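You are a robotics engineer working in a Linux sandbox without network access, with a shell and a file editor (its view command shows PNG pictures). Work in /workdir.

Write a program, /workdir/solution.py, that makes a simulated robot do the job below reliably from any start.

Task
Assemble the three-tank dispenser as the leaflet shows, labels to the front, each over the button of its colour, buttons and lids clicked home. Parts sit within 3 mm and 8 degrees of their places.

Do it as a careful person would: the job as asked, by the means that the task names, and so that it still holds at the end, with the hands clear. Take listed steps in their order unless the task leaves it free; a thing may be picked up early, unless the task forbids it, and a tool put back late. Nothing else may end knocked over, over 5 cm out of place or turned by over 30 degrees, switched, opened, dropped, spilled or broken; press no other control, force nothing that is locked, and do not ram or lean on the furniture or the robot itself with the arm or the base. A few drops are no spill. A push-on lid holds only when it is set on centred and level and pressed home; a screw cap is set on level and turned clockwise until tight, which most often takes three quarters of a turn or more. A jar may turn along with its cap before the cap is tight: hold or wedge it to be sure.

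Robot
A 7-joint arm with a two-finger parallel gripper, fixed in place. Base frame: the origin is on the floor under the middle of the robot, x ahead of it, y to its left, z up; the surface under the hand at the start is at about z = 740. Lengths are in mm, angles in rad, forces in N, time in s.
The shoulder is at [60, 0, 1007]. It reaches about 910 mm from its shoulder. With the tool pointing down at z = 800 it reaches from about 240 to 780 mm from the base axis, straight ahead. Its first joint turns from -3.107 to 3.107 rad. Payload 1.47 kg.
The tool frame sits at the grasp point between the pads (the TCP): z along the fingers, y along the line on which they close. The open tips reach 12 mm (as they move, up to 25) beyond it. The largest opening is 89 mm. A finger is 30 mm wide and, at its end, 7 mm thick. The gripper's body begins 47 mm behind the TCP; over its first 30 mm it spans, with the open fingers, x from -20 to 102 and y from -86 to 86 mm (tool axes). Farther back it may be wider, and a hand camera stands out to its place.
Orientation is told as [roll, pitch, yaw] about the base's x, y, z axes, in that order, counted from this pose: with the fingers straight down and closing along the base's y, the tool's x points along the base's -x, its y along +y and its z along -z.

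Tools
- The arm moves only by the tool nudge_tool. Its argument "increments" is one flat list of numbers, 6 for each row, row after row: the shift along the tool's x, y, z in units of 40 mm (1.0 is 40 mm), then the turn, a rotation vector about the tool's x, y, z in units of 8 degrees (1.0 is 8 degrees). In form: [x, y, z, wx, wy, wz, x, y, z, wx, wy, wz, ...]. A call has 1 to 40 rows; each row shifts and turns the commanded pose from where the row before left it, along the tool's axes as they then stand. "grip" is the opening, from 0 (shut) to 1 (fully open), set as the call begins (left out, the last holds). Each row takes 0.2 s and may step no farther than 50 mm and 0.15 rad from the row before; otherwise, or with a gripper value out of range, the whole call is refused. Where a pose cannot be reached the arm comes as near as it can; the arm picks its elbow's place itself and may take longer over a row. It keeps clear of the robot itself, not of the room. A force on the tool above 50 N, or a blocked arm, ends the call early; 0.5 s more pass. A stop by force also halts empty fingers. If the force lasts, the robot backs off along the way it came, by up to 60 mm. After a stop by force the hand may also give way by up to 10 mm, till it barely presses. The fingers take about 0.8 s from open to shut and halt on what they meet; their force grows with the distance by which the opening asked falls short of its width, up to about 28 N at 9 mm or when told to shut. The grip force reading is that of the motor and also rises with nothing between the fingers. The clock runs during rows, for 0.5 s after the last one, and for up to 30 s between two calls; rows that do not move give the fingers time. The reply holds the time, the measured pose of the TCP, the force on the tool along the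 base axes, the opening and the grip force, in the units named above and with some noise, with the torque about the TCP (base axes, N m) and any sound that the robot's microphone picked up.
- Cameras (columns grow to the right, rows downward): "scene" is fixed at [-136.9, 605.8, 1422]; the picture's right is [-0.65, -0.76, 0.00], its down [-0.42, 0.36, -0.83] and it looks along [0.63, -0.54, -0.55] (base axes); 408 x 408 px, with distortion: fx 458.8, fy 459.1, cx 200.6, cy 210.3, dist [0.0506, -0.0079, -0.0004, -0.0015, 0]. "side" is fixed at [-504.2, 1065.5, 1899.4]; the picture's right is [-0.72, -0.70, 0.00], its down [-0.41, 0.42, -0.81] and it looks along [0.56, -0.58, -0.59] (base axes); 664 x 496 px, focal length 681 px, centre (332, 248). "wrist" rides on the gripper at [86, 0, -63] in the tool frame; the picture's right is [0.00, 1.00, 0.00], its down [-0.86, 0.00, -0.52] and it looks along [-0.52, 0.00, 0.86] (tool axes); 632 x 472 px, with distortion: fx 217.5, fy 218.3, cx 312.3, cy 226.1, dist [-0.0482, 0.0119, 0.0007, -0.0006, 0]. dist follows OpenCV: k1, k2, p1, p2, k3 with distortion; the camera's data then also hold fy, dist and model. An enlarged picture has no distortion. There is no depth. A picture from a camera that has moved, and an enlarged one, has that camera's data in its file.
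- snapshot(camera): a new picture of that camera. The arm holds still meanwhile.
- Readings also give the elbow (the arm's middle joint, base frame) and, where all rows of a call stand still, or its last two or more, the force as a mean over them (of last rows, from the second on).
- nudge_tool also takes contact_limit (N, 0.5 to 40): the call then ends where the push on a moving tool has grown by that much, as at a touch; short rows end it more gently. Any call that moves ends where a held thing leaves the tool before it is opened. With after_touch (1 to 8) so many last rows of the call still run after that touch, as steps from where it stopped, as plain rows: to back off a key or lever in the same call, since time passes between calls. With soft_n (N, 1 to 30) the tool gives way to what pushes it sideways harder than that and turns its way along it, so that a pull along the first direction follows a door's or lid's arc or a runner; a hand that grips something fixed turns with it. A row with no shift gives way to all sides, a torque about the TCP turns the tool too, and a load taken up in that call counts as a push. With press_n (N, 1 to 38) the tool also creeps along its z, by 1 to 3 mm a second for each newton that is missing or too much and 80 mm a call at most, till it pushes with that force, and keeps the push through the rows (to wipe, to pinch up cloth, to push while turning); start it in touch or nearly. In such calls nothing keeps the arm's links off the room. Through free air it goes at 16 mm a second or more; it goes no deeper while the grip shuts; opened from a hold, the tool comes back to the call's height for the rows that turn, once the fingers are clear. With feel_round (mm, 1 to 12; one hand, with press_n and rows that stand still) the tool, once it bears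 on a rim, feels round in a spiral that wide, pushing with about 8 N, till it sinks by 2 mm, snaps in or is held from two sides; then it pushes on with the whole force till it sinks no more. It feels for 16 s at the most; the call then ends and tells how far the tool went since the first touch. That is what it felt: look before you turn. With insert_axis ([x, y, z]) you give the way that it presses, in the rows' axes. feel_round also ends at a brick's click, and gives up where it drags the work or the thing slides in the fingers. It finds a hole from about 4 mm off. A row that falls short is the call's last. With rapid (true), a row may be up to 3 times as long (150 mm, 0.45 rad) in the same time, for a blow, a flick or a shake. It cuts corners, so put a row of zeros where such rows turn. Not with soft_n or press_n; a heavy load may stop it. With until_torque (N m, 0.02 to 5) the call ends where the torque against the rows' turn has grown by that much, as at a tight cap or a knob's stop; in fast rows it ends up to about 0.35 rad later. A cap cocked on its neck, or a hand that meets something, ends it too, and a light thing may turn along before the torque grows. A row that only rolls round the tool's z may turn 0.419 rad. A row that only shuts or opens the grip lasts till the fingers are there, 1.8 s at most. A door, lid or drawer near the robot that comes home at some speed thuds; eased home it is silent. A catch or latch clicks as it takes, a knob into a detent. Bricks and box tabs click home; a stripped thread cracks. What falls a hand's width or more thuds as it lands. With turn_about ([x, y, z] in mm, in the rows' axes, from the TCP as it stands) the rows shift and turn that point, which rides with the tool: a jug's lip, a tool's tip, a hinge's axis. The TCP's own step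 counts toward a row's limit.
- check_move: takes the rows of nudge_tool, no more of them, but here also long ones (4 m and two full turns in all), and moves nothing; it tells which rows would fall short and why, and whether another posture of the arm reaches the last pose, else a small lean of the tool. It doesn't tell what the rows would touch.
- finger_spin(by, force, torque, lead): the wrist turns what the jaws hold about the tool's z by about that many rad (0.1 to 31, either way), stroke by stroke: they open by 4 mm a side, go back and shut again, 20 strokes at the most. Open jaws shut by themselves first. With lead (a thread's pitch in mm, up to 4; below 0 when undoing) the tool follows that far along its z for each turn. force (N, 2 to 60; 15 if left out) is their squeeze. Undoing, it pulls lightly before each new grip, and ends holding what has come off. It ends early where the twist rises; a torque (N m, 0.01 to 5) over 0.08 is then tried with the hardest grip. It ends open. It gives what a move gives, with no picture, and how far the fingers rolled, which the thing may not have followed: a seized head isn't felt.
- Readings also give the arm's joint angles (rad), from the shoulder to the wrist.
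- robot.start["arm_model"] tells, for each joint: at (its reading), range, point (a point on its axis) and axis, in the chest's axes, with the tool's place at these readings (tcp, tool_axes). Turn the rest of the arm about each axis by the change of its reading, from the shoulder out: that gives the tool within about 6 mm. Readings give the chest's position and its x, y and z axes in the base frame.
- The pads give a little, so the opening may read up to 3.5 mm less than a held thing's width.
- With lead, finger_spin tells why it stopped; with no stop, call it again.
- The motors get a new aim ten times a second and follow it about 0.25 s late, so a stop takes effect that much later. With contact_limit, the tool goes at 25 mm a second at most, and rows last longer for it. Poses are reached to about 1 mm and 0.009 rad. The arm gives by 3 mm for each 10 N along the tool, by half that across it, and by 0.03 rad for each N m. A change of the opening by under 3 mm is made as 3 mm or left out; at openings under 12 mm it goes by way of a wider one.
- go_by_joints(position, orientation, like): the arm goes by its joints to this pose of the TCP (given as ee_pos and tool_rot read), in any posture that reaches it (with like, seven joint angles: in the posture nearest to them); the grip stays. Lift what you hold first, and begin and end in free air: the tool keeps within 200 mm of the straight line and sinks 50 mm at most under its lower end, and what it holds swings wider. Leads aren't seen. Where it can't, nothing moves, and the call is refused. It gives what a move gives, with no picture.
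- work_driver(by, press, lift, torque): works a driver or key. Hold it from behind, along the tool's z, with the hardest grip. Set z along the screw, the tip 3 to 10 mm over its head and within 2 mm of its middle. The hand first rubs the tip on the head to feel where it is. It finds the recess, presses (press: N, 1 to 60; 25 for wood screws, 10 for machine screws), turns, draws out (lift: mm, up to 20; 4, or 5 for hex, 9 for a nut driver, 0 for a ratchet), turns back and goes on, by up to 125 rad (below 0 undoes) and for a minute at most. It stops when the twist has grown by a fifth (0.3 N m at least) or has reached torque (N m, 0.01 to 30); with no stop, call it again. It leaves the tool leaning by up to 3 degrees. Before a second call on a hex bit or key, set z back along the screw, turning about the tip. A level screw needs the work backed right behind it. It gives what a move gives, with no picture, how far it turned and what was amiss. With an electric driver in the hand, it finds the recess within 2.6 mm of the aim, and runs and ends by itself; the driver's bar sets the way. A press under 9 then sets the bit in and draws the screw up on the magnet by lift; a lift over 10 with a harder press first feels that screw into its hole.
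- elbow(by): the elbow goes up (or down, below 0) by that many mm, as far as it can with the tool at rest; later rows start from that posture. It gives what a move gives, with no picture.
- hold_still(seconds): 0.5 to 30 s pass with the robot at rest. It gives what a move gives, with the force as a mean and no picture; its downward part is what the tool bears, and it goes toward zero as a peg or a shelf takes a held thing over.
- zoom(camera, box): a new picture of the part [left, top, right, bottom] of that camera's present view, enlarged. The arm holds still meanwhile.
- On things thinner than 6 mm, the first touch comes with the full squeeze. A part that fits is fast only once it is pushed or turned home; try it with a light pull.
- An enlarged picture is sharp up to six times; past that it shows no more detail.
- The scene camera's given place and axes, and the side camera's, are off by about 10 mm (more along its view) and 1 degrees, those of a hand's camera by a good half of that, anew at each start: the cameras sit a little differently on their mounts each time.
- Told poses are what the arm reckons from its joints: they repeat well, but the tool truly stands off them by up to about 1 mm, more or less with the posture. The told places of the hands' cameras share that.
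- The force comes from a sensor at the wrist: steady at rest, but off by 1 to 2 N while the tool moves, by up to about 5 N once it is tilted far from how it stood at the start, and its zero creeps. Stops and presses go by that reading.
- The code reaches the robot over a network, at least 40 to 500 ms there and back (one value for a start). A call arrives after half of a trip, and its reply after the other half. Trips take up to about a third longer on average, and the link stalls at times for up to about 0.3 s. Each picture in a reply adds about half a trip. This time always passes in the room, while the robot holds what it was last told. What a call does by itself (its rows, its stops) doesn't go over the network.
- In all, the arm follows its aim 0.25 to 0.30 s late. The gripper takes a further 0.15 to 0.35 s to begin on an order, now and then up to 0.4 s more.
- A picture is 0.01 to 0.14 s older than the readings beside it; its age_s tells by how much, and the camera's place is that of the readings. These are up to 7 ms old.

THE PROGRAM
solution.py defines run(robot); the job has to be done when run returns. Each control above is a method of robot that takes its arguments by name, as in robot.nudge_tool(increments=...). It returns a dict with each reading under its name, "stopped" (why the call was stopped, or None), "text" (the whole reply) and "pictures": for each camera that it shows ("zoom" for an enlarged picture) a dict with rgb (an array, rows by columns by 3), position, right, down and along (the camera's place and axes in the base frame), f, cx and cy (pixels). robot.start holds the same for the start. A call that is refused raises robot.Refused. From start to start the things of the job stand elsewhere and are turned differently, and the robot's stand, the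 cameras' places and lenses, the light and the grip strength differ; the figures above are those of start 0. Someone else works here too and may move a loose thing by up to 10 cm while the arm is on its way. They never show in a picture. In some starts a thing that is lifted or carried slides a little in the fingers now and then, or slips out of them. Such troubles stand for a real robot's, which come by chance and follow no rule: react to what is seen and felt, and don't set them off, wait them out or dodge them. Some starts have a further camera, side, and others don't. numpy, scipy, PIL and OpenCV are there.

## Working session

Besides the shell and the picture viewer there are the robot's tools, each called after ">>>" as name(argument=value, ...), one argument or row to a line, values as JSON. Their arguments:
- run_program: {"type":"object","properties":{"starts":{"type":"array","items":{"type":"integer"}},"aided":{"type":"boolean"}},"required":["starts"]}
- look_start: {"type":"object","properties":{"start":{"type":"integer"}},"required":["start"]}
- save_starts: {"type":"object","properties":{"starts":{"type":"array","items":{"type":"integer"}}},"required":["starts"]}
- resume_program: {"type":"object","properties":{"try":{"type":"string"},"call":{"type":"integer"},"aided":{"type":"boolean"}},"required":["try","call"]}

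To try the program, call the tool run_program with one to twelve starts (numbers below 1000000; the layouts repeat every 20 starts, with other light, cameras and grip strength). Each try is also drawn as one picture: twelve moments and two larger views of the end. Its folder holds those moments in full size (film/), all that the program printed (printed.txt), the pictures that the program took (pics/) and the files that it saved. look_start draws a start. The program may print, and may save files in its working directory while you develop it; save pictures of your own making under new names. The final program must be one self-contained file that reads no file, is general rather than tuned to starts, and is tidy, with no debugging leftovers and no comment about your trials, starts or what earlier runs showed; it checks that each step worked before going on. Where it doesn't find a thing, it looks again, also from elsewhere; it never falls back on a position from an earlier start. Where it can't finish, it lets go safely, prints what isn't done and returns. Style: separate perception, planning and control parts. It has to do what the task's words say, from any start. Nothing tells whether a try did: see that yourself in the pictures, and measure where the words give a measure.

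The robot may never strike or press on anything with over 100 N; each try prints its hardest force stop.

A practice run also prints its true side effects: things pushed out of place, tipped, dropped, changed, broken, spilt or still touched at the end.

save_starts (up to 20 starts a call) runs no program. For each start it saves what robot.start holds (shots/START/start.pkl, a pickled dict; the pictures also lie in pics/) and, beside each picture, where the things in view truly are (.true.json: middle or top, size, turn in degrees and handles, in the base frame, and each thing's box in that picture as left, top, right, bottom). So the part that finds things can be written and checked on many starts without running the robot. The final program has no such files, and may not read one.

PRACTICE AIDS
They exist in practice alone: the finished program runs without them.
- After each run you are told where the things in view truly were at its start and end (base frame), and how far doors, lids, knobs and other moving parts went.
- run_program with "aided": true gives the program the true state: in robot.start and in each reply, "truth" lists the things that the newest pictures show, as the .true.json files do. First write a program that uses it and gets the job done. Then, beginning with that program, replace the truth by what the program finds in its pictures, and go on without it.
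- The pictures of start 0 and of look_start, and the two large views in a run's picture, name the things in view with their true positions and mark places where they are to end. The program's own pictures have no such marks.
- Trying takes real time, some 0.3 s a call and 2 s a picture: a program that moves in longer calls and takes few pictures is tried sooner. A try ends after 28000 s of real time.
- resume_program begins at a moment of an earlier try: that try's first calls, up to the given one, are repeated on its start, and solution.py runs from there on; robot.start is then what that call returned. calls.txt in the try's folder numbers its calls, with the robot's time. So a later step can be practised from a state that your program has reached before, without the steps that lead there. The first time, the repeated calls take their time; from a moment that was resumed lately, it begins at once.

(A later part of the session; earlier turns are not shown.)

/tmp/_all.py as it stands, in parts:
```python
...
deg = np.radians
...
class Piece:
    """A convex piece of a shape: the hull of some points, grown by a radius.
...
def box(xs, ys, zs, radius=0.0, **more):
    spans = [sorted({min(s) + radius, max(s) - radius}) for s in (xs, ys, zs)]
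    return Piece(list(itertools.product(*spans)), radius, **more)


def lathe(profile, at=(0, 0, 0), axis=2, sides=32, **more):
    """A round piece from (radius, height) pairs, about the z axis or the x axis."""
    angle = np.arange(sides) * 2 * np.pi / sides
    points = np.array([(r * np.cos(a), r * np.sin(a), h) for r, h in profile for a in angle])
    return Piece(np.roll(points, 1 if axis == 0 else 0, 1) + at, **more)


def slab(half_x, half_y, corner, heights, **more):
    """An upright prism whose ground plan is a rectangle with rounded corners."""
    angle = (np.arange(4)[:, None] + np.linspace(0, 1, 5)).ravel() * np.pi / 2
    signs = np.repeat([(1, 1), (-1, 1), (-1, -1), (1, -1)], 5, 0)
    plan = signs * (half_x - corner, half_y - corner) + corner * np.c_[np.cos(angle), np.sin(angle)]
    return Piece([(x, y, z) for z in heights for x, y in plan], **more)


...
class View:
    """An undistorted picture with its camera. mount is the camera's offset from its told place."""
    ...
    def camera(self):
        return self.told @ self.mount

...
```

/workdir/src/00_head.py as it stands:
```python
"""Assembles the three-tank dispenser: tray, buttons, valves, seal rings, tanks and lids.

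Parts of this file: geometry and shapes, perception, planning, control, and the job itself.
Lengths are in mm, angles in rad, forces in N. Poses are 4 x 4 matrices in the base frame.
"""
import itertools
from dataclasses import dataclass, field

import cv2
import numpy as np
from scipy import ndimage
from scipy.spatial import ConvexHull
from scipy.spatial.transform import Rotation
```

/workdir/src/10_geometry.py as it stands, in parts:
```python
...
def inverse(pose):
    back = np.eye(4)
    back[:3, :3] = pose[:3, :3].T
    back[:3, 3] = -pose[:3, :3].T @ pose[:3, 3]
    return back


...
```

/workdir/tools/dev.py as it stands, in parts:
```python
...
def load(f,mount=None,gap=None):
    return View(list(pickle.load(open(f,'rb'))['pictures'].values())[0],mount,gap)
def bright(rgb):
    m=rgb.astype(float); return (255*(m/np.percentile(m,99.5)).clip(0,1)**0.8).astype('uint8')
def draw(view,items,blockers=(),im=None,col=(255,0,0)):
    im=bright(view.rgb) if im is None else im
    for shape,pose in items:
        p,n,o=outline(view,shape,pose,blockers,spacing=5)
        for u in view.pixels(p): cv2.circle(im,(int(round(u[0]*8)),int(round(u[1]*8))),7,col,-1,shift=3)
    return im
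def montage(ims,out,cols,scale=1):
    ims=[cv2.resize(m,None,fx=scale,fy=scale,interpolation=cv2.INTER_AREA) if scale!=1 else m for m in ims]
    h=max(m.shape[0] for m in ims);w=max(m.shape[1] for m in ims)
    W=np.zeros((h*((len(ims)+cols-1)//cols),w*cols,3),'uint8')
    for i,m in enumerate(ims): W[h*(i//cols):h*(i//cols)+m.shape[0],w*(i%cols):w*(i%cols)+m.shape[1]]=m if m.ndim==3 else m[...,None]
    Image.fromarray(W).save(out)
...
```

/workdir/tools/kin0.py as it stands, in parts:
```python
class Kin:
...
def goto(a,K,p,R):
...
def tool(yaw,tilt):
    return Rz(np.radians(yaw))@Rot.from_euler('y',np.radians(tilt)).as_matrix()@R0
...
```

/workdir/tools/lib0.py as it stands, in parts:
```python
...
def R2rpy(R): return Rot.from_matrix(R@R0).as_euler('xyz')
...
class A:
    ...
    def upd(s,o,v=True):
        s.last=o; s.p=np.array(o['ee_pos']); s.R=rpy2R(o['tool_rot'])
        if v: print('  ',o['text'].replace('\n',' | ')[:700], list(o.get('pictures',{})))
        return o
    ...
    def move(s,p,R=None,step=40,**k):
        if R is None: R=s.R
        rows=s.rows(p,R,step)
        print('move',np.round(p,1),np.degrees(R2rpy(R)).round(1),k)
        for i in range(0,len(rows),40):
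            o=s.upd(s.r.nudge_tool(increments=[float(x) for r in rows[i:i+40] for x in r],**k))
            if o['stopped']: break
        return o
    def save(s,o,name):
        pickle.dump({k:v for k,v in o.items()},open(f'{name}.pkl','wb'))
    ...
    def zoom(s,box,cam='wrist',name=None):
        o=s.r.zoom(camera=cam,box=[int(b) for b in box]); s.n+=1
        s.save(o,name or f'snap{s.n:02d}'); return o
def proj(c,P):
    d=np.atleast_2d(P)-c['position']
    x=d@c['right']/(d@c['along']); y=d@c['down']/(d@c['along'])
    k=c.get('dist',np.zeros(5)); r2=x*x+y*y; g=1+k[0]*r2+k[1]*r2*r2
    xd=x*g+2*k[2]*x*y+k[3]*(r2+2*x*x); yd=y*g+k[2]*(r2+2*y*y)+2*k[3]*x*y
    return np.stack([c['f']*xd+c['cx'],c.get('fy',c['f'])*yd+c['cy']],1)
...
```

View /workdir/view/a.png

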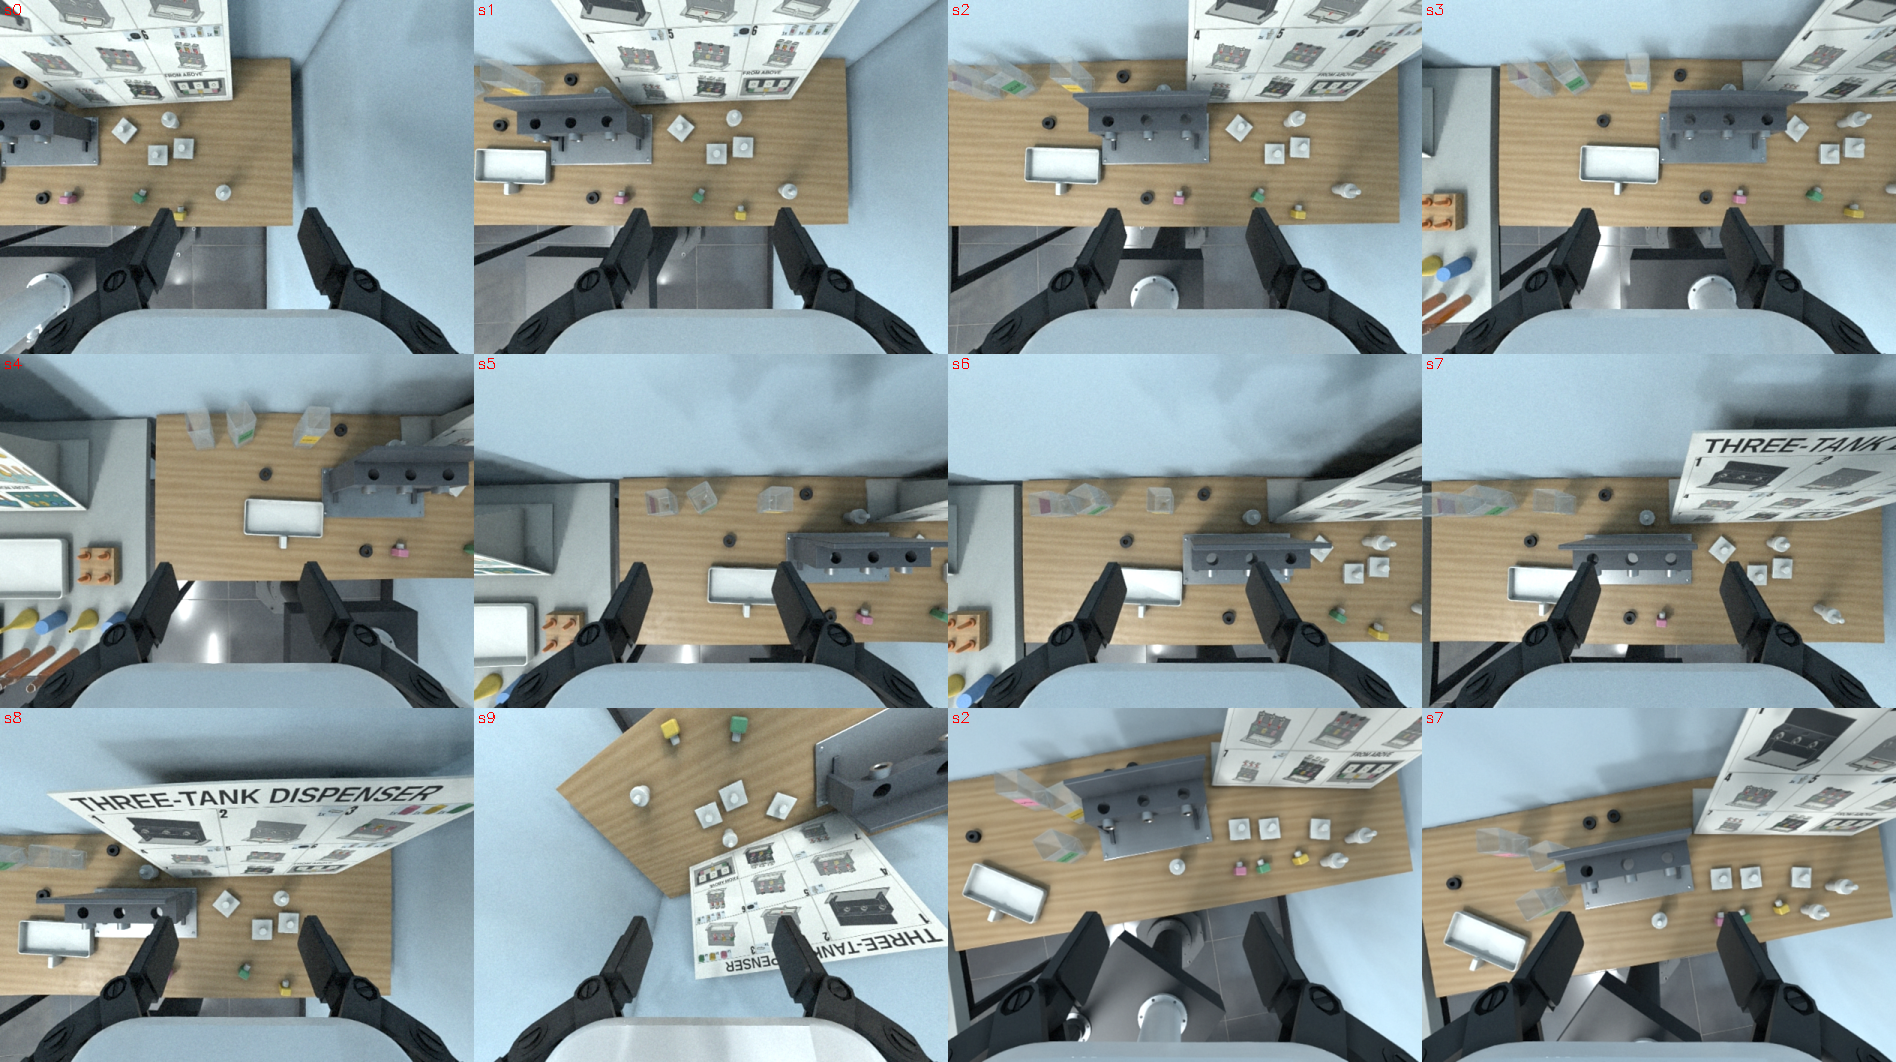

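```bash
cd /workdir; cat src/00_head.py src/10_geometry.py tools/lib0.py tools/kin0.py > solution.py; cat >> solution.py <<'E'
def run(robot):
    a=A(robot);K=Kin(robot.start)
    up=a.upd; a.upd=lambda o,v=False:up(o,False)
    c=robot.start['pictures']['scene']; P=np.array([380,230,1000.])
    yaw0=np.degrees(np.arctan2(c['along'][1],c['along'][0]))
    i=0
    for yaw,g in ((yaw0+90,1),(yaw0+180,1),(yaw0+180,0.45),(yaw0-45,0.45),(yaw0+135,0.1)):
        goto(a,K,P,tool(yaw,0)); o=a.upd(robot.nudge_tool(increments=[0]*6,grip=g)); print(o['text'])
        u=proj(c,P+[0,0,110])[0]; r=85
        z=robot.zoom(camera='scene',box=[int(u[0]-r),int(max(0,u[1]-r)),int(u[0]+r),int(u[1]+r)]); z['state']=o; a.save(z,f'g{i}')
        z=robot.snapshot(camera='wrist'); z['state']=o; a.save(z,f'w{i}'); i+=1
    a.save(robot.snapshot(camera='scene'),'sc')
E
```

```text
(no output)
```

>>> run_program(
  starts=[10],
  aided=true,
)

```text
start 10: the program ran to its end; ended at 20 s after 21 calls; force stops 0; side effects: none; picture: runs/009_start10/film.png
truly, at the start (base frame, mm): drip tray middle [431.0, 226.0, 752.0], turned 81.0 degrees; valve middle [412.0, -572.0, 770.0], turned -15.0 degrees; seal ring middle [695.0, -94.0, 744.0], turned -51.0 degrees; green label tank middle [657.0, 213.0, 785.0], turned -100.0 degrees; valve middle [364.0, -178.0, 770.0], turned -54.0 degrees; seal ring middle [701.0, 2.0, 744.0], turned 28.0 degrees; yellow label tank middle [554.0, 121.0, 785.0], turned 10.0 degrees; valve middle [525.0, -455.0, 770.0], turned 99.0 degrees; seal ring middle [421.0, 56.0, 744.0], turned -96.0 degrees; pink label tank middle [620.0, 331.0, 785.0], turned 70.0 degrees; green push button middle [367.0, -358.0, 753.0], turned -91.0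 degrees; tank lid middle [476.0, -316.0, 752.0], turned -145.0 degrees; yellow push button middle [347.0, -471.0, 753.0], turned -99.0 degrees; tank lid middle [455.0, -405.0, 752.0], turned -79.0 degrees; pink push button middle [447.0, -197.0, 753.0], turned -110.0 degrees; tank lid middle [429.0, -478.0, 752.0], turned -95.0 degrees
truly, at the end (base frame, mm): drip tray middle [431.0, 226.0, 752.0], turned 81.0 degrees; valve middle [412.0, -572.0, 770.0], turned -15.0 degrees; seal ring middle [695.0, -94.0, 744.0], turned -51.0 degrees; green label tank middle [657.0, 213.0, 785.0], turned -100.0 degrees; valve middle [364.0, -178.0, 770.0], turned -54.0 degrees; seal ring middle [701.0, 2.0, 744.0], turned 28.0 degrees; yellow label tank middle [554.0, 121.0, 785.0], turned 10.0 degrees; valve middle [525.0, -455.0, 770.0], turned 99.0 degrees; seal ring middle [421.0, 56.0, 744.0], turned -96.0 degrees; pink label tank middle [620.0, 331.0, 785.0], turned 70.0 degrees; green push button middle [367.0, -358.0, 753.0], turned -91.0 degrees; tank lid middle [476.0, -316.0, 752.0], turned -145.0 degrees; yellow push button middle [347.0, -471.0, 753.0], turned -99.0 degrees; tank lid middle [455.0, -405.0, 752.0], turned -79.0 degrees; pink push button middle [447.0, -197.0, 753.0], turned -110.0 degrees; tank lid middle [429.0, -478.0, 752.0], turned -95.0 degrees
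force: [0.0, -0.1, 0.0]
mean force: [0.02, -0.09, 0.01]
moment: [0.01, 0.0, 0.0]
finger_gap: 88.8
grip_force: 0.1
joint angles: [-0.344, -0.429, 0.836, 2.213, 0.335, 1.244, 2.786]
elbow: [-10.8, 66.9, 1287.9]
joints allow a turn about the tool's z of: [0.349, -6.109]
chest position: [-0.0, 0.1, 1006.9]
chest axes: [[1.0, 0.0, 0.0], [0.0, 1.0, 0.0], [0.0, 0.0, 1.0]]
goto [ 380.  230. 1000.] [  0.   0. 130.] [ 0.728 -0.275 -0.094  2.228 -0.028  1.187  1.524]
t: 6.5
ee_pos: [379.8, 230.2, 999.9]
tool_rot: [0.003, -0.002, 2.26]
force: [-0.1, 0.0, 0.2]
mean force: [-0.09, 0.02, 0.08]
moment: [0.0, -0.01, 0.01]
finger_gap: 88.8
grip_force: 0.0
joint angles: [0.688, -0.271, -0.059, 2.225, -0.016, 1.19, 1.518]
elbow: [40.1, -20.1, 1303.0]
joints allow a turn about the tool's z of: [1.571, -5.585]
chest position: [-0.0, 0.1, 1006.9]
chest axes: [[1.0, 0.0, 0.0], [0.0, 1.0, 0.0], [0.0, 0.0, 1.0]]
goto [ 380.  230. 1000.] [  0.   0. 130.] [ 0.728 -0.275 -0.094  2.228 -0.028  1.187  1.524]
t: 9.3
ee_pos: [379.8, 230.2, 999.9]
tool_rot: [0.003, -0.002, 2.264]
force: [0.1, -0.1, 0.1]
mean force: [-0.02, -0.06, 0.07]
moment: [0.01, 0.01, 0.0]
finger_gap: 40.1
grip_force: 0.0
joint angles: [0.688, -0.271, -0.059, 2.225, -0.016, 1.19, 1.515]
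elbow: [40.1, -20.1, 1303.0]
joints allow a turn about the tool's z of: [1.571, -5.585]
chest position: [-0.0, 0.1, 1006.9]
chest axes: [[1.0, 0.0, 0.0], [0.0, 1.0, 0.0], [0.0, 0.0, 1.0]]
goto [ 380.  230. 1000.] [  0.   0. -95.] [ 0.723 -0.275 -0.09   2.228 -0.026  1.187 -0.833]
t: 13.8
ee_pos: [380.2, 230.1, 999.9]
tool_rot: [-0.002, -0.002, -1.665]
force: [0.0, -0.1, 0.0]
mean force: [0.0, -0.03, 0.01]
moment: [0.02, 0.0, 0.0]
finger_gap: 40.1
grip_force: 0.1
joint angles: [0.759, -0.272, -0.124, 2.225, -0.037, 1.189, -0.822]
elbow: [44.0, -25.0, 1303.1]
joints allow a turn about the tool's z of: [4.014, -2.269]
chest position: [-0.0, 0.1, 1006.9]
chest axes: [[1.0, 0.0, 0.0], [0.0, 1.0, 0.0], [0.0, 0.0, 1.0]]
goto [ 380.  230. 1000.] [ 0.  0. 85.] [ 0.637 -0.273 -0.012  2.228 -0.004  1.187  2.288]
t: 19.8
ee_pos: [379.9, 229.8, 1000.1]
tool_rot: [0.0, -0.002, 1.481]
force: [-0.2, -0.1, -0.1]
mean force: [-0.14, -0.12, -0.12]
moment: [0.02, -0.03, 0.0]
finger_gap: 8.4
grip_force: 0.0
joint angles: [0.572, -0.274, 0.045, 2.229, 0.014, 1.185, 2.271]
elbow: [34.1, -14.0, 1303.1]
joints allow a turn about the tool's z of: [0.873, -6.283]
chest position: [-0.0, 0.1, 1006.9]
chest axes: [[1.0, 0.0, 0.0], [0.0, 1.0, 0.0], [0.0, 0.0, 1.0]]
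```

```bash
cd /workdir; cat > src/20_shapes.py <<'E'
def finger_reach(gap):
    """How far the finger tips stand beyond the TCP at this opening."""
    return float(np.sqrt(55.0 ** 2 - (gap / 2 - 9) ** 2) - 30.0)


def hand_shape(gap):
    """The gripper, its camera and the wrist behind it, in the tool's axes."""
    tip, half = finger_reach(gap), gap / 2
    body = [(x * a, y * b, z) for x, y, z in ((19, 46, -47), (30, 52, -85), (37, 30, -125))
            for a in (-1, 1) for b in (-1, 1)]
    pieces = [Piece(body), lathe([(40, -115), (44, -215)], sides=12),
              box((70, 102), (-22, 22), (-80, -47)), Piece([(x, y, z) for x, z in ((30, -135), (30, -115), (80, -65), (90, -80)) for y in (-8, 8)])]
    for side in (-1, 1):
        finger = [(x, side * (half + y), tip - z) for x in (-15, 15)
                  for y, z in ((0, 0), (7, 0), (11, 37), (0, 37))]
        link = [(x, side * y, z) for x in (-15, 15)
                for y, z in ((half + 4, tip - 37), (half + 16, tip - 37), (half + 35, tip - 60), (45, -90), (15, -75))]
        pieces += [Piece(finger), Piece(link)]
    return pieces
E
cat > tools/h1.py <<'E'
exec(open('/workdir/tools/dev.py').read())
d=sorted(glob.glob('runs/*start10'))[-1]; ims=[];ws=[]
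for i in range(5):
    z=pickle.load(open(f'{d}/g{i}.pkl','rb')); gap=z['state']['finger_gap']; v=load(f'{d}/g{i}.pkl'); w=load(f'{d}/w{i}.pkl')
    v.rgb=cv2.resize(v.rgb,None,fx=1.5,fy=1.5); v.f*=1.5; v.centre=v.centre*1.5+.25; v.valid=np.ones(v.rgb.shape[:2],'uint8')
    if i==0: off=np.array(eval(sys.argv[1]))
    v.centre=v.centre+off
    ims.append(draw(v,[(hand_shape(gap),w.tool)])); 
    if i in(0,2,4): ws.append(draw(w,[(hand_shape(gap),w.tool)]))
    print(gap,v.f/np.linalg.norm(v.camera[:3,3]-w.tool[:3,3]),'px/mm')
montage(ims[:3]+ws,'view/a.png',3)
E
python3 tools/h1.py "(0,0)"
```

```text
88.8 1.9065559987105156 px/mm
88.8 1.9067456661924396 px/mm
40.1 1.906798276731177 px/mm
40.1 1.9061599929066237 px/mm
8.4 1.9064002126739745 px/mm
```

View /workdir/view/a.png

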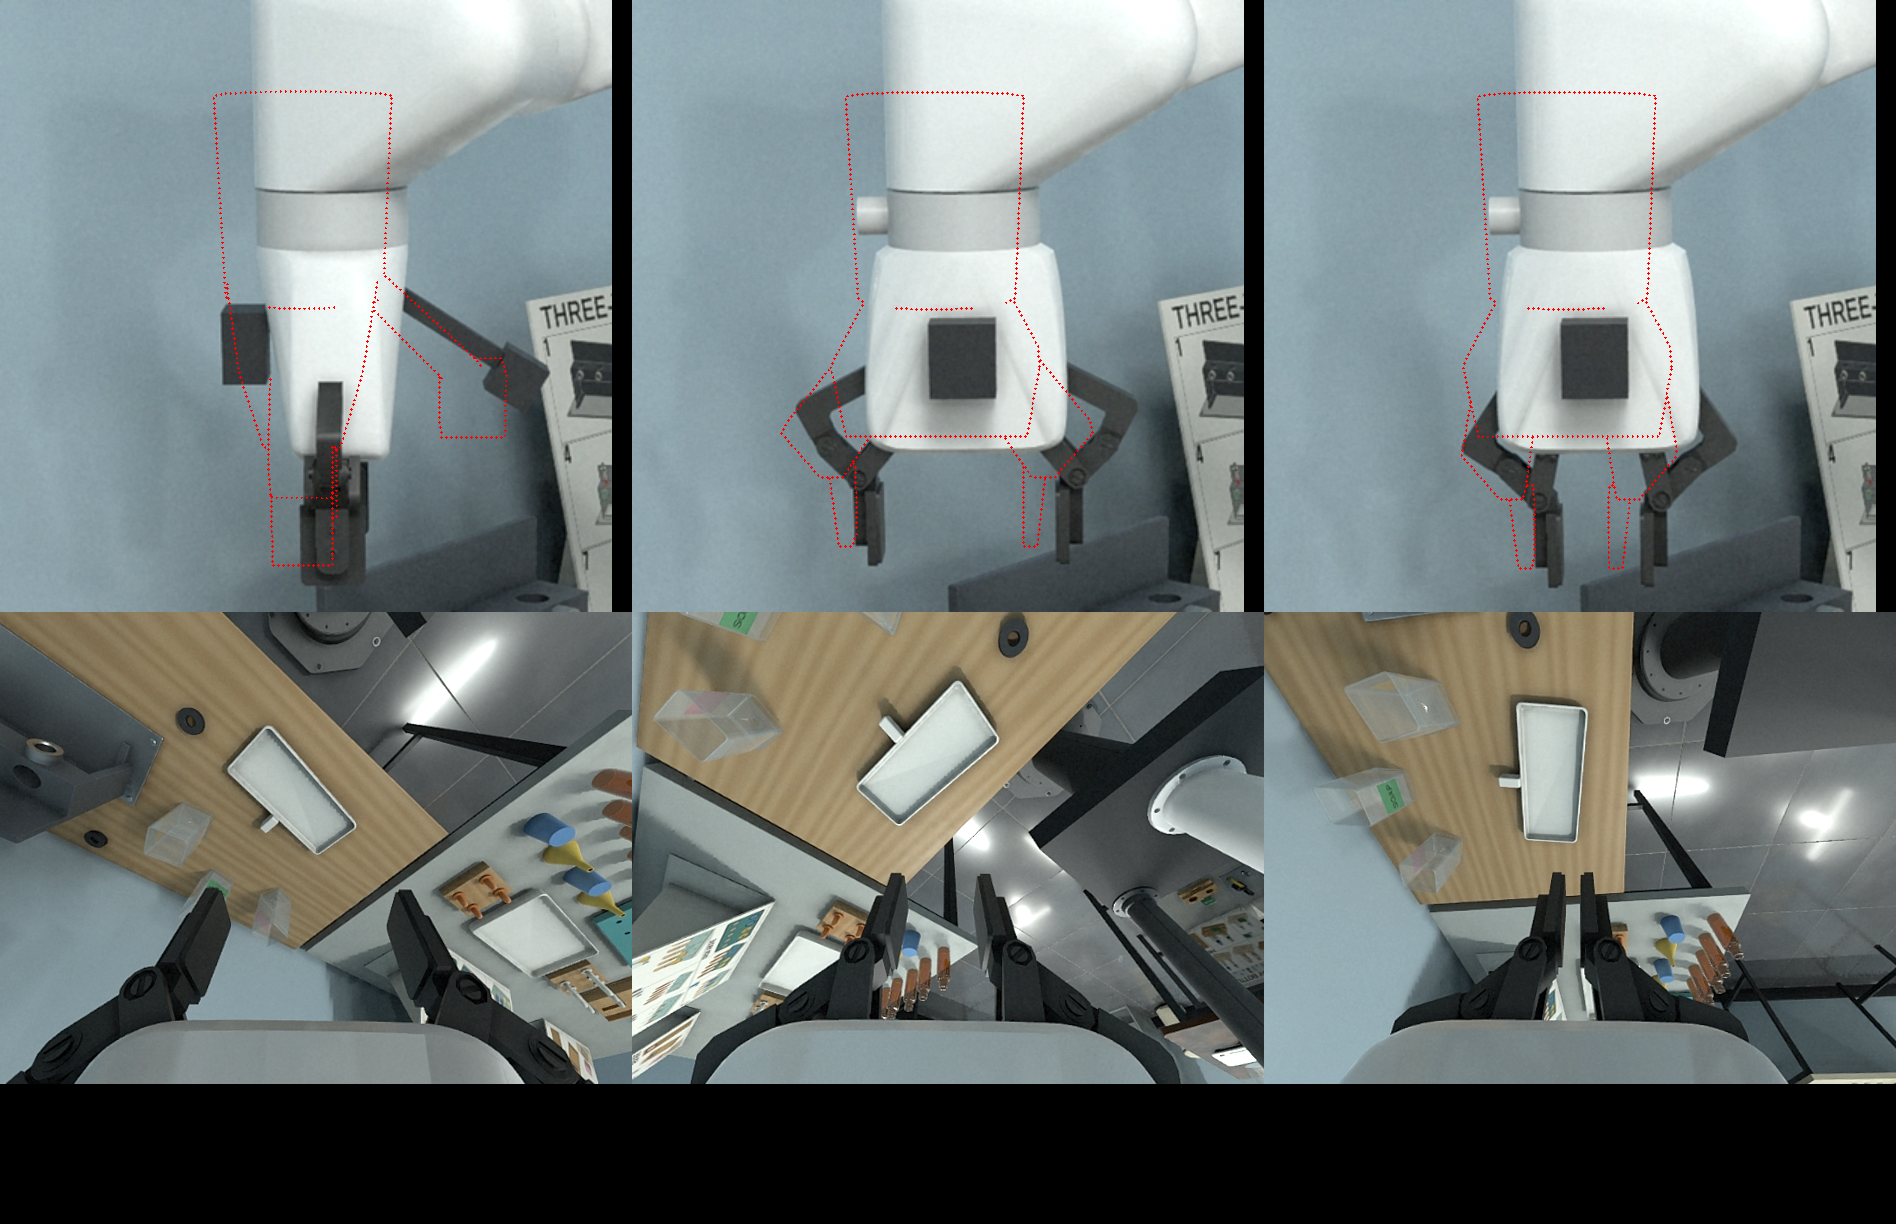

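```bash
cd /workdir; cat > src/20_shapes.py <<'E'
# ======================================================================================
# Shapes of the hand, the housing and the parts
# ======================================================================================

FULL_GAP = 88.8


def finger_reach(gap):
    """How far the finger tips stand beyond the TCP at this opening."""
    return float(np.sqrt(55.0 ** 2 - (gap / 2 - 9) ** 2) - 30.0)


def mirrored(rows):
    return [(x * a, y * b, z) for x, y, z in rows for a in (-1, 1) for b in (-1, 1)]


HAND_BODY = [
    Piece(mirrored([(19, 42, -47), (22, 51, -58), (36, 26, -148), (16, 48, -140), (30, 30, -95)])),
    lathe([(40, -148), (42, -290)], sides=12),
    box((-9, 9), (-55, 55), (-174, -156)),
    box((-57, -30), (-17, 17), (-126, -84)),
    Piece([(x, y, z) for x, z in ((77, -84), (100, -68), (112, -86), (88, -103)) for y in (-24, 24)]),
    Piece([(x, y, z) for x, z in ((34, -133), (34, -119), (80, -88), (86, -99)) for y in (-8, 8)])]


@functools.lru_cache(maxsize=None)
def _fingers(gap):
    tip, half = finger_reach(gap), gap / 2
    swing = np.arccos((half - 9) / 55.0) - deg(31.5)
    knuckle = (35 + 55 * np.cos(swing), -93 + 55 * np.sin(swing))
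    pad = [(15, 0, 0), (15, 5, 0), (8, 7, 0), (8, 14, 14), (15, 0, 38), (15, 7, 38), (8, 18, 42)]
    link = [(15, half + 2, tip - 38), (9, half + 19, tip - 42), (15, 14, -55), (7, *knuckle),
            (7, knuckle[0] - 3, knuckle[1] - 9), (7, 48, -98)]
    pieces = []
    for side in (-1, 1):
        pieces += [Piece([(a * x, side * (half + y), tip - z) for x, y, z in pad for a in (-1, 1)]),
                   Piece([(a * x, side * y, z) for x, y, z in link for a in (-1, 1)])]
    return pieces


def hand_shape(gap):
    """The fingers, the gripper, its camera and the wrist, in the tool's axes."""
    return _fingers(round(min(max(gap, 0), FULL_GAP))) + HAND_BODY


# The housing's axes: on the table under the middle hole, x to the back, y to the left.
BAY_Y = (80.0, 0.0, -80.0)
PLATE_TOP, SHELF_TOP, WALL_TOP = 4.0, 98.0, 148.0
COLLAR_FRONT, COLLAR_Z, WALL_FRONT = -36.0, 84.0, 26.5


def _housing():
    pieces = [box((-84.6, 45.4), (-140, 140), (0, PLATE_TOP)),
              box((-21.8, WALL_FRONT), (-122, 122), (70, SHELF_TOP)),
              box((-21.8, WALL_FRONT), (-122, 122), (SHELF_TOP, SHELF_TOP)),
              box((WALL_FRONT, 36), (-122, 122), (PLATE_TOP, WALL_TOP), 1.0)]
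    for side in (-1, 1):
        pieces += [box((-21.8, WALL_FRONT), (side * 112.3, side * 122), (PLATE_TOP, 70)),
                   box((-49.2, WALL_FRONT), (side * 101.3, side * 112), (PLATE_TOP, 12), 0.8)]
    for y in BAY_Y:
        pieces += [lathe([(12.3, SHELF_TOP)], (0, y, 0)),
                   lathe([(12.5, COLLAR_FRONT), (12.5, -21.8)], (0, y, COLLAR_Z), 0),
                   lathe([(12.5, COLLAR_FRONT)], (0, y, COLLAR_Z), 0),
                   lathe([(8.7, COLLAR_FRONT)], (0, y, COLLAR_Z), 0)]
    return pieces


HOUSING = _housing()

# A part's axes: under its middle as it stands in the dispenser, x to the back.
SHAPES = {
    "tray": [slab(45, 100, 8, (0, 15.6)), box((-75, -45), (-7, 7), (0.7, 24), 1.5)],
    "button": [box((-10, 10), (-13, 13), (0, 26), 3.9),
               lathe([(7, 10), (7, 20.5), (5.5, 22)], (0, 0, 13), 0)],
    "valve": [lathe([(10.5, 0), (12, 1.8), (12, 30)]), lathe([(18, 30), (18, 41.2), (17.2, 42)]),
              lathe([(6, 42), (6, 58.7), (4.7, 60)])],
    "ring": [lathe([(16, 0), (16, 8)]), lathe([(16, 8)]), lathe([(6.4, 7)])],
    "tank": [slab(25, 25, 4.5, (0, 90)), slab(25, 25, 4.5, (90,)),
             box((-25.1, -25.1), (-20, 20), (28.4, 61.6))],
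    "lid": [box((-22.5, 22.5), (-22.5, 22.5), (0, 8)), box((-25.5, 25.5), (-25.5, 25.5), (8, 12), 1.4),
            lathe([(8.5, 12), (8.5, 24), (7.5, 25)])]}


E
sed -i 's/^import itertools/import functools\nimport itertools/' src/00_head.py
python3 tools/h1.py "(31,17)"; python3 - <<'E'
exec(open('/workdir/tools/dev.py').read())
ims=[np.array(Image.open('view/a.png'))[:612][::1]]
ims=[cv2.resize(ims[0],None,fx=.66,fy=.66)]
Image.fromarray(ims[0]).save('view/a.png')
ims=[]
for f in ['runs/008_start6/s6.pkl','runs/008_start7/s7.pkl','runs/008_start11/s6.pkl']:
    v=load(f,gap=88.8); t=v.tones
    ims+=[(bright(v.rgb)*(0.5+0.5*v.valid[...,None])).astype('uint8')[100:340],cv2.applyColorMap(((t[...,1]+0.3)*220).clip(0,255).astype('uint8'),cv2.COLORMAP_TURBO)[100:340,:,::-1],cv2.applyColorMap(((t[...,2]+0.25)*500).clip(0,255).astype('uint8'),cv2.COLORMAP_TURBO)[100:340,:,::-1]]
for s in (2,10,16):
    v=View(pickle.load(open(f'shots/{s}/start.pkl','rb'))['pictures']['wrist'],gap=88.8); t=v.tones
    ims+=[(bright(v.rgb)*(0.5+0.5*v.valid[...,None])).astype('uint8')[60:300],cv2.applyColorMap(((t[...,1]+0.3)*220).clip(0,255).astype('uint8'),cv2.COLORMAP_TURBO)[60:300,:,::-1],cv2.applyColorMap(((t[...,2]+0.25)*500).clip(0,255).astype('uint8'),cv2.COLORMAP_TURBO)[60:300,:,::-1]]
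montage(ims,'view/b.png',3)
E
```

```text
88.8 1.9065559987105156 px/mm
88.8 1.9067456661924396 px/mm
40.1 1.906798276731177 px/mm
40.1 1.9061599929066237 px/mm
8.4 1.9064002126739745 px/mm
```

View /workdir/view/a.png

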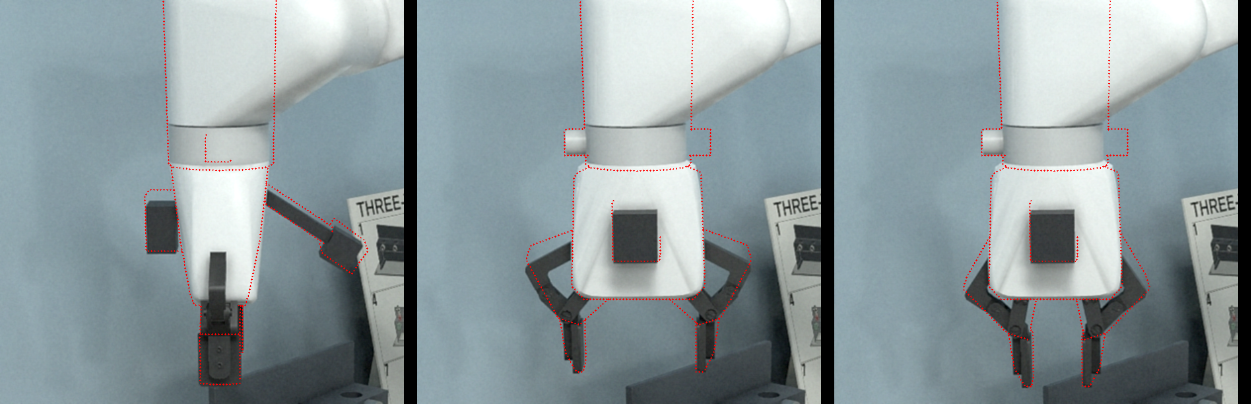

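View /workdir/view/b.png

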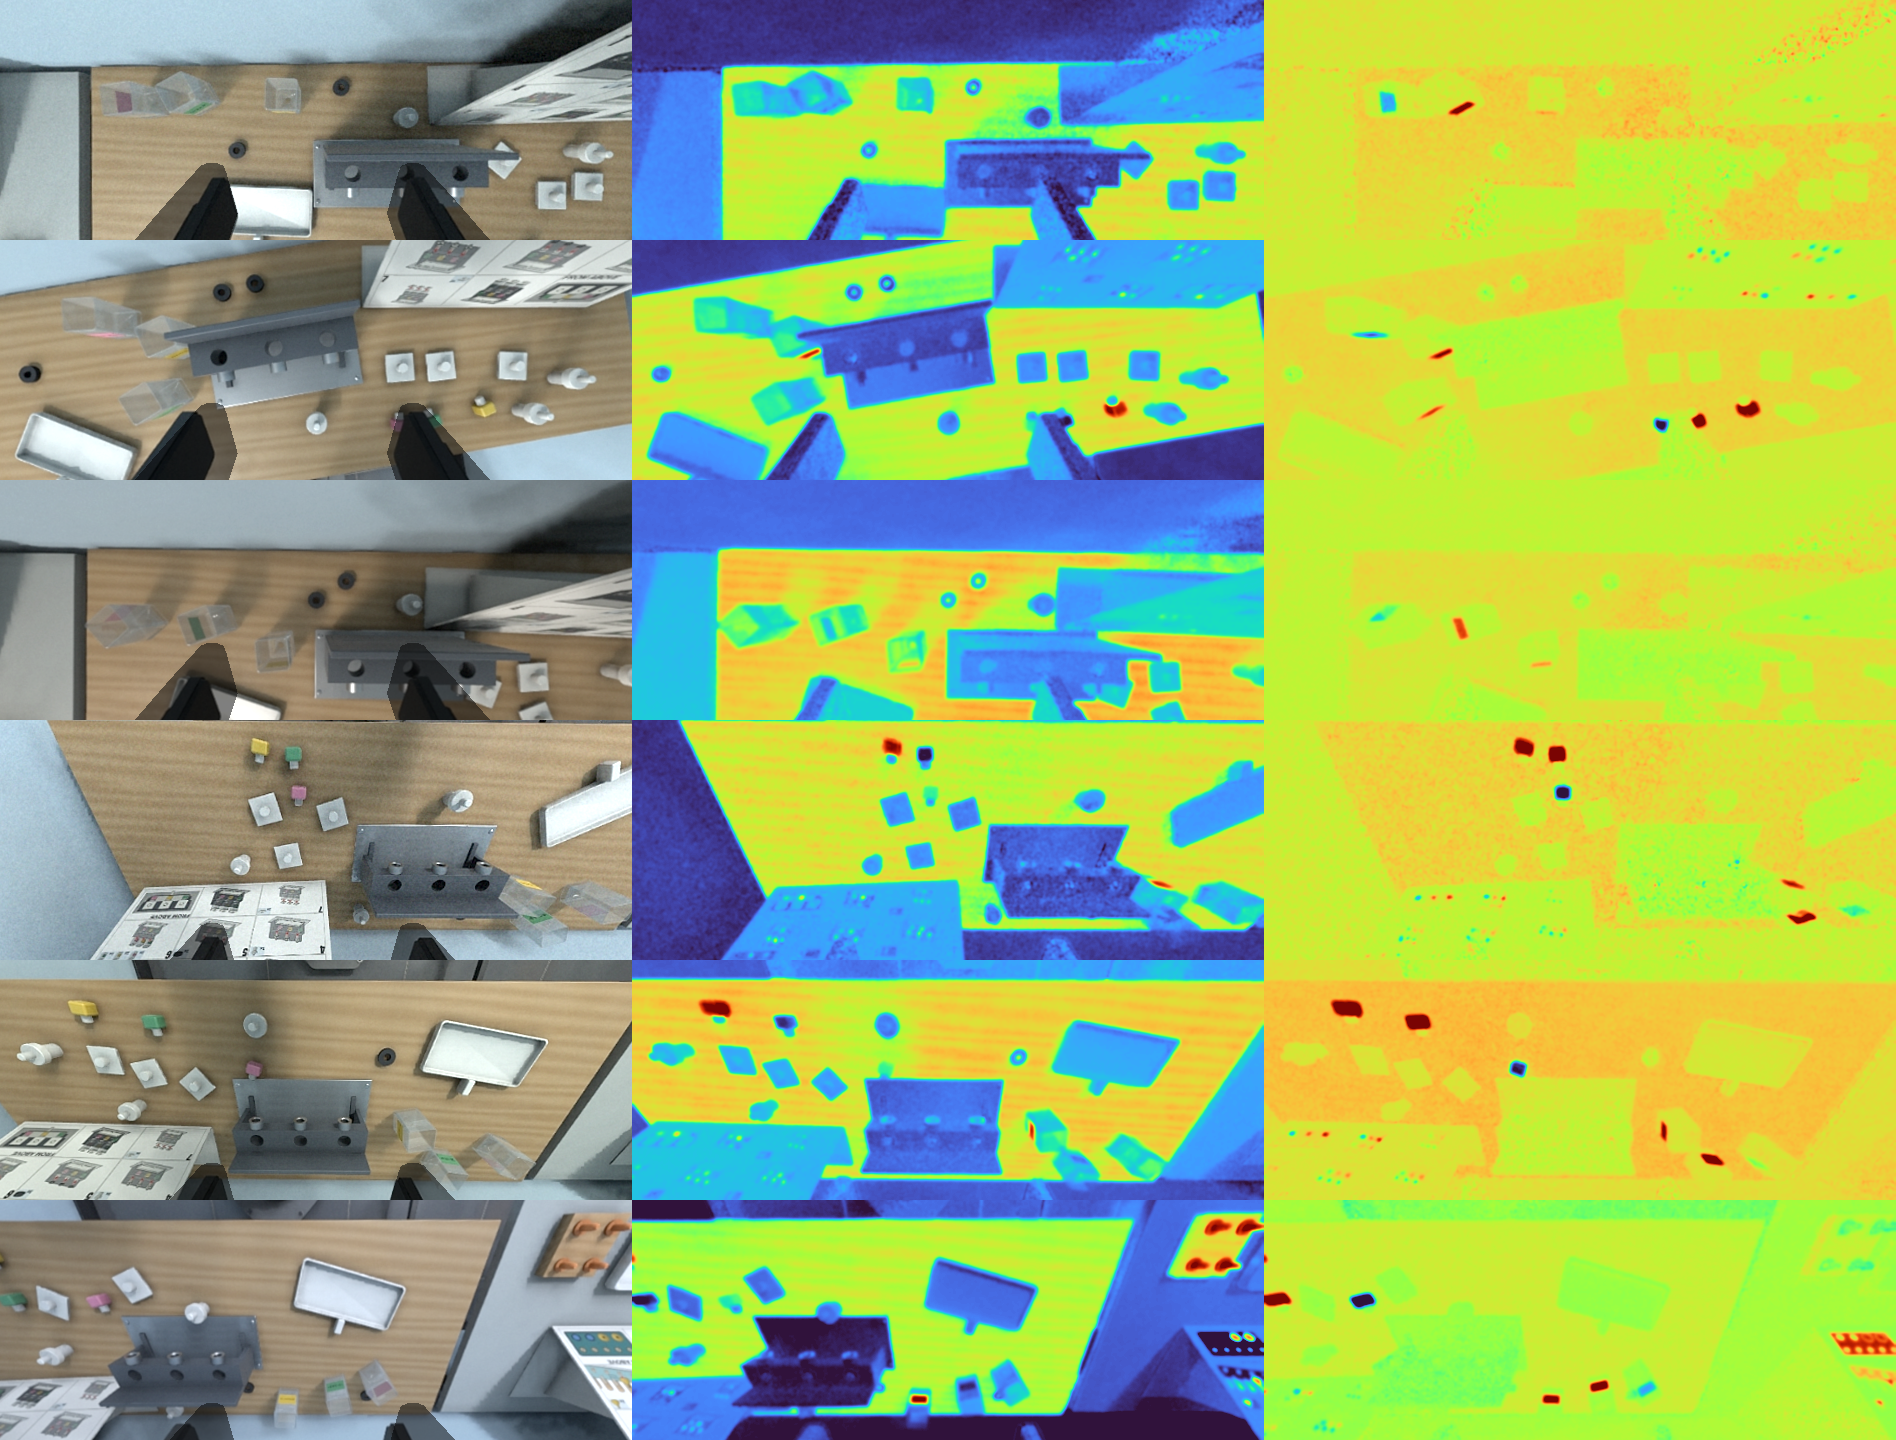

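```bash
cd /workdir; cat src/00_head.py src/10_geometry.py tools/lib0.py tools/kin0.py > solution.py; cat >> solution.py <<'E'
def run(robot):
    a=A(robot);K=Kin(robot.start); log=open('log.txt','w')
    def P(*x): print(*x,file=log,flush=True)
    up=a.upd
    def upd(o,v=False):
        up(o,False); P(o['t'],o['ee_pos'],o['tool_rot'],o['force'],o['joint angles'],np.round(o['elbow']),o['stopped'],[k+str(o[k]) for k in o if k not in ('stopped','text','t','ee_pos','tool_rot','force','moment','finger_gap','grip_force','joint angles','elbow',"joints allow a turn about the tool's z of",'chest position','chest axes','truth','pictures','mean force')]); return o
    a.upd=upd
    def cam():
        c=robot.snapshot(camera='wrist')['pictures']['wrist']; T=np.eye(4); T[:3,:3]=np.stack([c['right'],c['down'],c['along']],1); T[:3,3]=c['position']
        T=T@inverse(np.array([[0.0, -0.85586, -0.51721, 86.2],[1.0, 0.0, 0.0, 0.0],[0.0, -0.51721, 0.85586, -63.9],[0.0, 0.0, 0.0, 1.0]])); P('   cam',T[:3,3].round(2),(R2rpy(T[:3,:3])*1000).round(1))
    cam()
    for p,y in (([550,-55,950],0),([550,-135,900],0),([550,25,900],0),([550,25,950],0),([420,-250,900],60),([420,-250,850],120),([450,-55,900],120),([500,-55,950],20),([550,-55,950],0),([550,25,900],0),([550,-135,900],0)):
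        a.move(p,tool(y,0))
    o=robot.check_move(increments=[0,0,-2,0,0,0, 0,0,0,0,0,10]); P(o)
    o=robot.check_move(increments=[0,0,-2,0,0,0, 0,0,0,0,0,-10]); P(o)
    o=robot.check_move(increments=[-10,0,0,0,0,0]); P(o)
    cam()
    for i in range(3): upd(robot.nudge_tool(increments=[0]*6)); cam()
    for i in range(4): upd(robot.nudge_tool(increments=[0.3/40,0,0,0,0,0.1/8])); cam()
    a.move([400,0,900],tool(10,0)); a.move([380,20,790],tool(10,0),grip=0.4); cam()
    P(a.move([380,20,755],step=2,contact_limit=3)['text']); cam()
    upd(robot.nudge_tool(increments=[0]*12)); cam()
    for i in range(4): upd(robot.nudge_tool(increments=[0,0,-0.5/40,0,0,0]+[0]*12)); cam()
    for i in range(5): upd(robot.nudge_tool(increments=[0,0,1/40,0,0,0]+[0]*12)); cam()
    a.move([380,20,800])
E
```

```text
(no output)
```

>>> run_program(
  starts=[0],
  aided=true,
)

```text
start 0: the program ran to its end; ended at 60 s after 56 calls; force stops 0; side effects: none; picture: runs/010_start0/film.png
truly, at the start (base frame, mm): drip tray middle [389.0, 252.0, 752.0], turned -90.0 degrees; valve middle [565.0, -281.0, 770.0], turned -42.0 degrees; seal ring middle [609.0, 182.0, 744.0], turned -131.0 degrees; green label tank middle [624.0, 259.0, 785.0], turned -110.0 degrees; valve middle [444.0, -61.0, 770.0], turned -110.0 degrees; seal ring middle [650.0, 98.0, 744.0], turned -12.0 degrees; yellow label tank middle [508.0, 134.0, 785.0], turned -65.0 degrees; valve middle [359.0, -106.0, 770.0], turned 175.0 degrees; seal ring middle [433.0, 106.0, 744.0], turned 165.0 degrees; pink label tank middle [541.0, 374.0, 785.0], turned -121.0 degrees; green push button middle [387.0, -326.0, 753.0], turned -69.0 degrees; tank lid middle [385.0, -176.0, 752.0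], turned -136.0 degrees; yellow push button middle [443.0, -314.0, 753.0], turned -86.0 degrees; tank lid middle [492.0, -243.0, 752.0], turned -107.0 degrees; pink push button middle [422.0, -248.0, 753.0], turned -103.0 degrees; tank lid middle [439.0, -430.0, 752.0], turned 105.0 degrees
truly, at the end (base frame, mm): drip tray middle [389.0, 252.0, 752.0], turned -90.0 degrees; valve middle [565.0, -281.0, 770.0], turned -42.0 degrees; seal ring middle [609.0, 182.0, 744.0], turned -131.0 degrees; green label tank middle [624.0, 259.0, 785.0], turned -110.0 degrees; valve middle [444.0, -61.0, 770.0], turned -110.0 degrees; seal ring middle [650.0, 98.0, 744.0], turned -12.0 degrees; yellow label tank middle [508.0, 134.0, 785.0], turned -65.0 degrees; valve middle [359.0, -106.0, 770.0], turned 175.0 degrees; seal ring middle [433.0, 106.0, 744.0], turned 165.0 degrees; pink label tank middle [541.0, 374.0, 785.0], turned -121.0 degrees; green push button middle [387.0, -326.0, 753.0], turned -69.0 degrees; tank lid middle [385.0, -176.0, 752.0], turned -136.0 degrees; yellow push button middle [443.0, -314.0, 753.0], turned -86.0 degrees; tank lid middle [492.0, -243.0, 752.0], turned -107.0 degrees; pink push button middle [422.0, -248.0, 753.0], turned -103.0 degrees; tank lid middle [439.0, -430.0, 752.0], turned 105.0 degrees
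move [550 -55 950] [0. 0. 0.] {}
move [ 550 -135  900] [0. 0. 0.] {}
move [550  25 900] [0. 0. 0.] {}
move [550  25 950] [0. 0. 0.] {}
move [ 420 -250  900] [ 0.  0. 60.] {}
move [ 420 -250  850] [  0.   0. 120.] {}
move [450 -55 900] [  0.   0. 120.] {}
move [500 -55 950] [ 0.  0. 20.] {}
move [550 -55 950] [0. 0. 0.] {}
move [550  25 900] [0. 0. 0.] {}
move [ 550 -135  900] [0. 0. 0.] {}
move [400   0 900] [ 0.  0. 10.] {}
move [380  20 790] [ 0.  0. 10.] {'grip': 0.4}
move [380  20 755] [0.1 0.4 9.9] {'contact_limit': 3}
move [380  20 800] [0.1 0.2 9.9] {}
```

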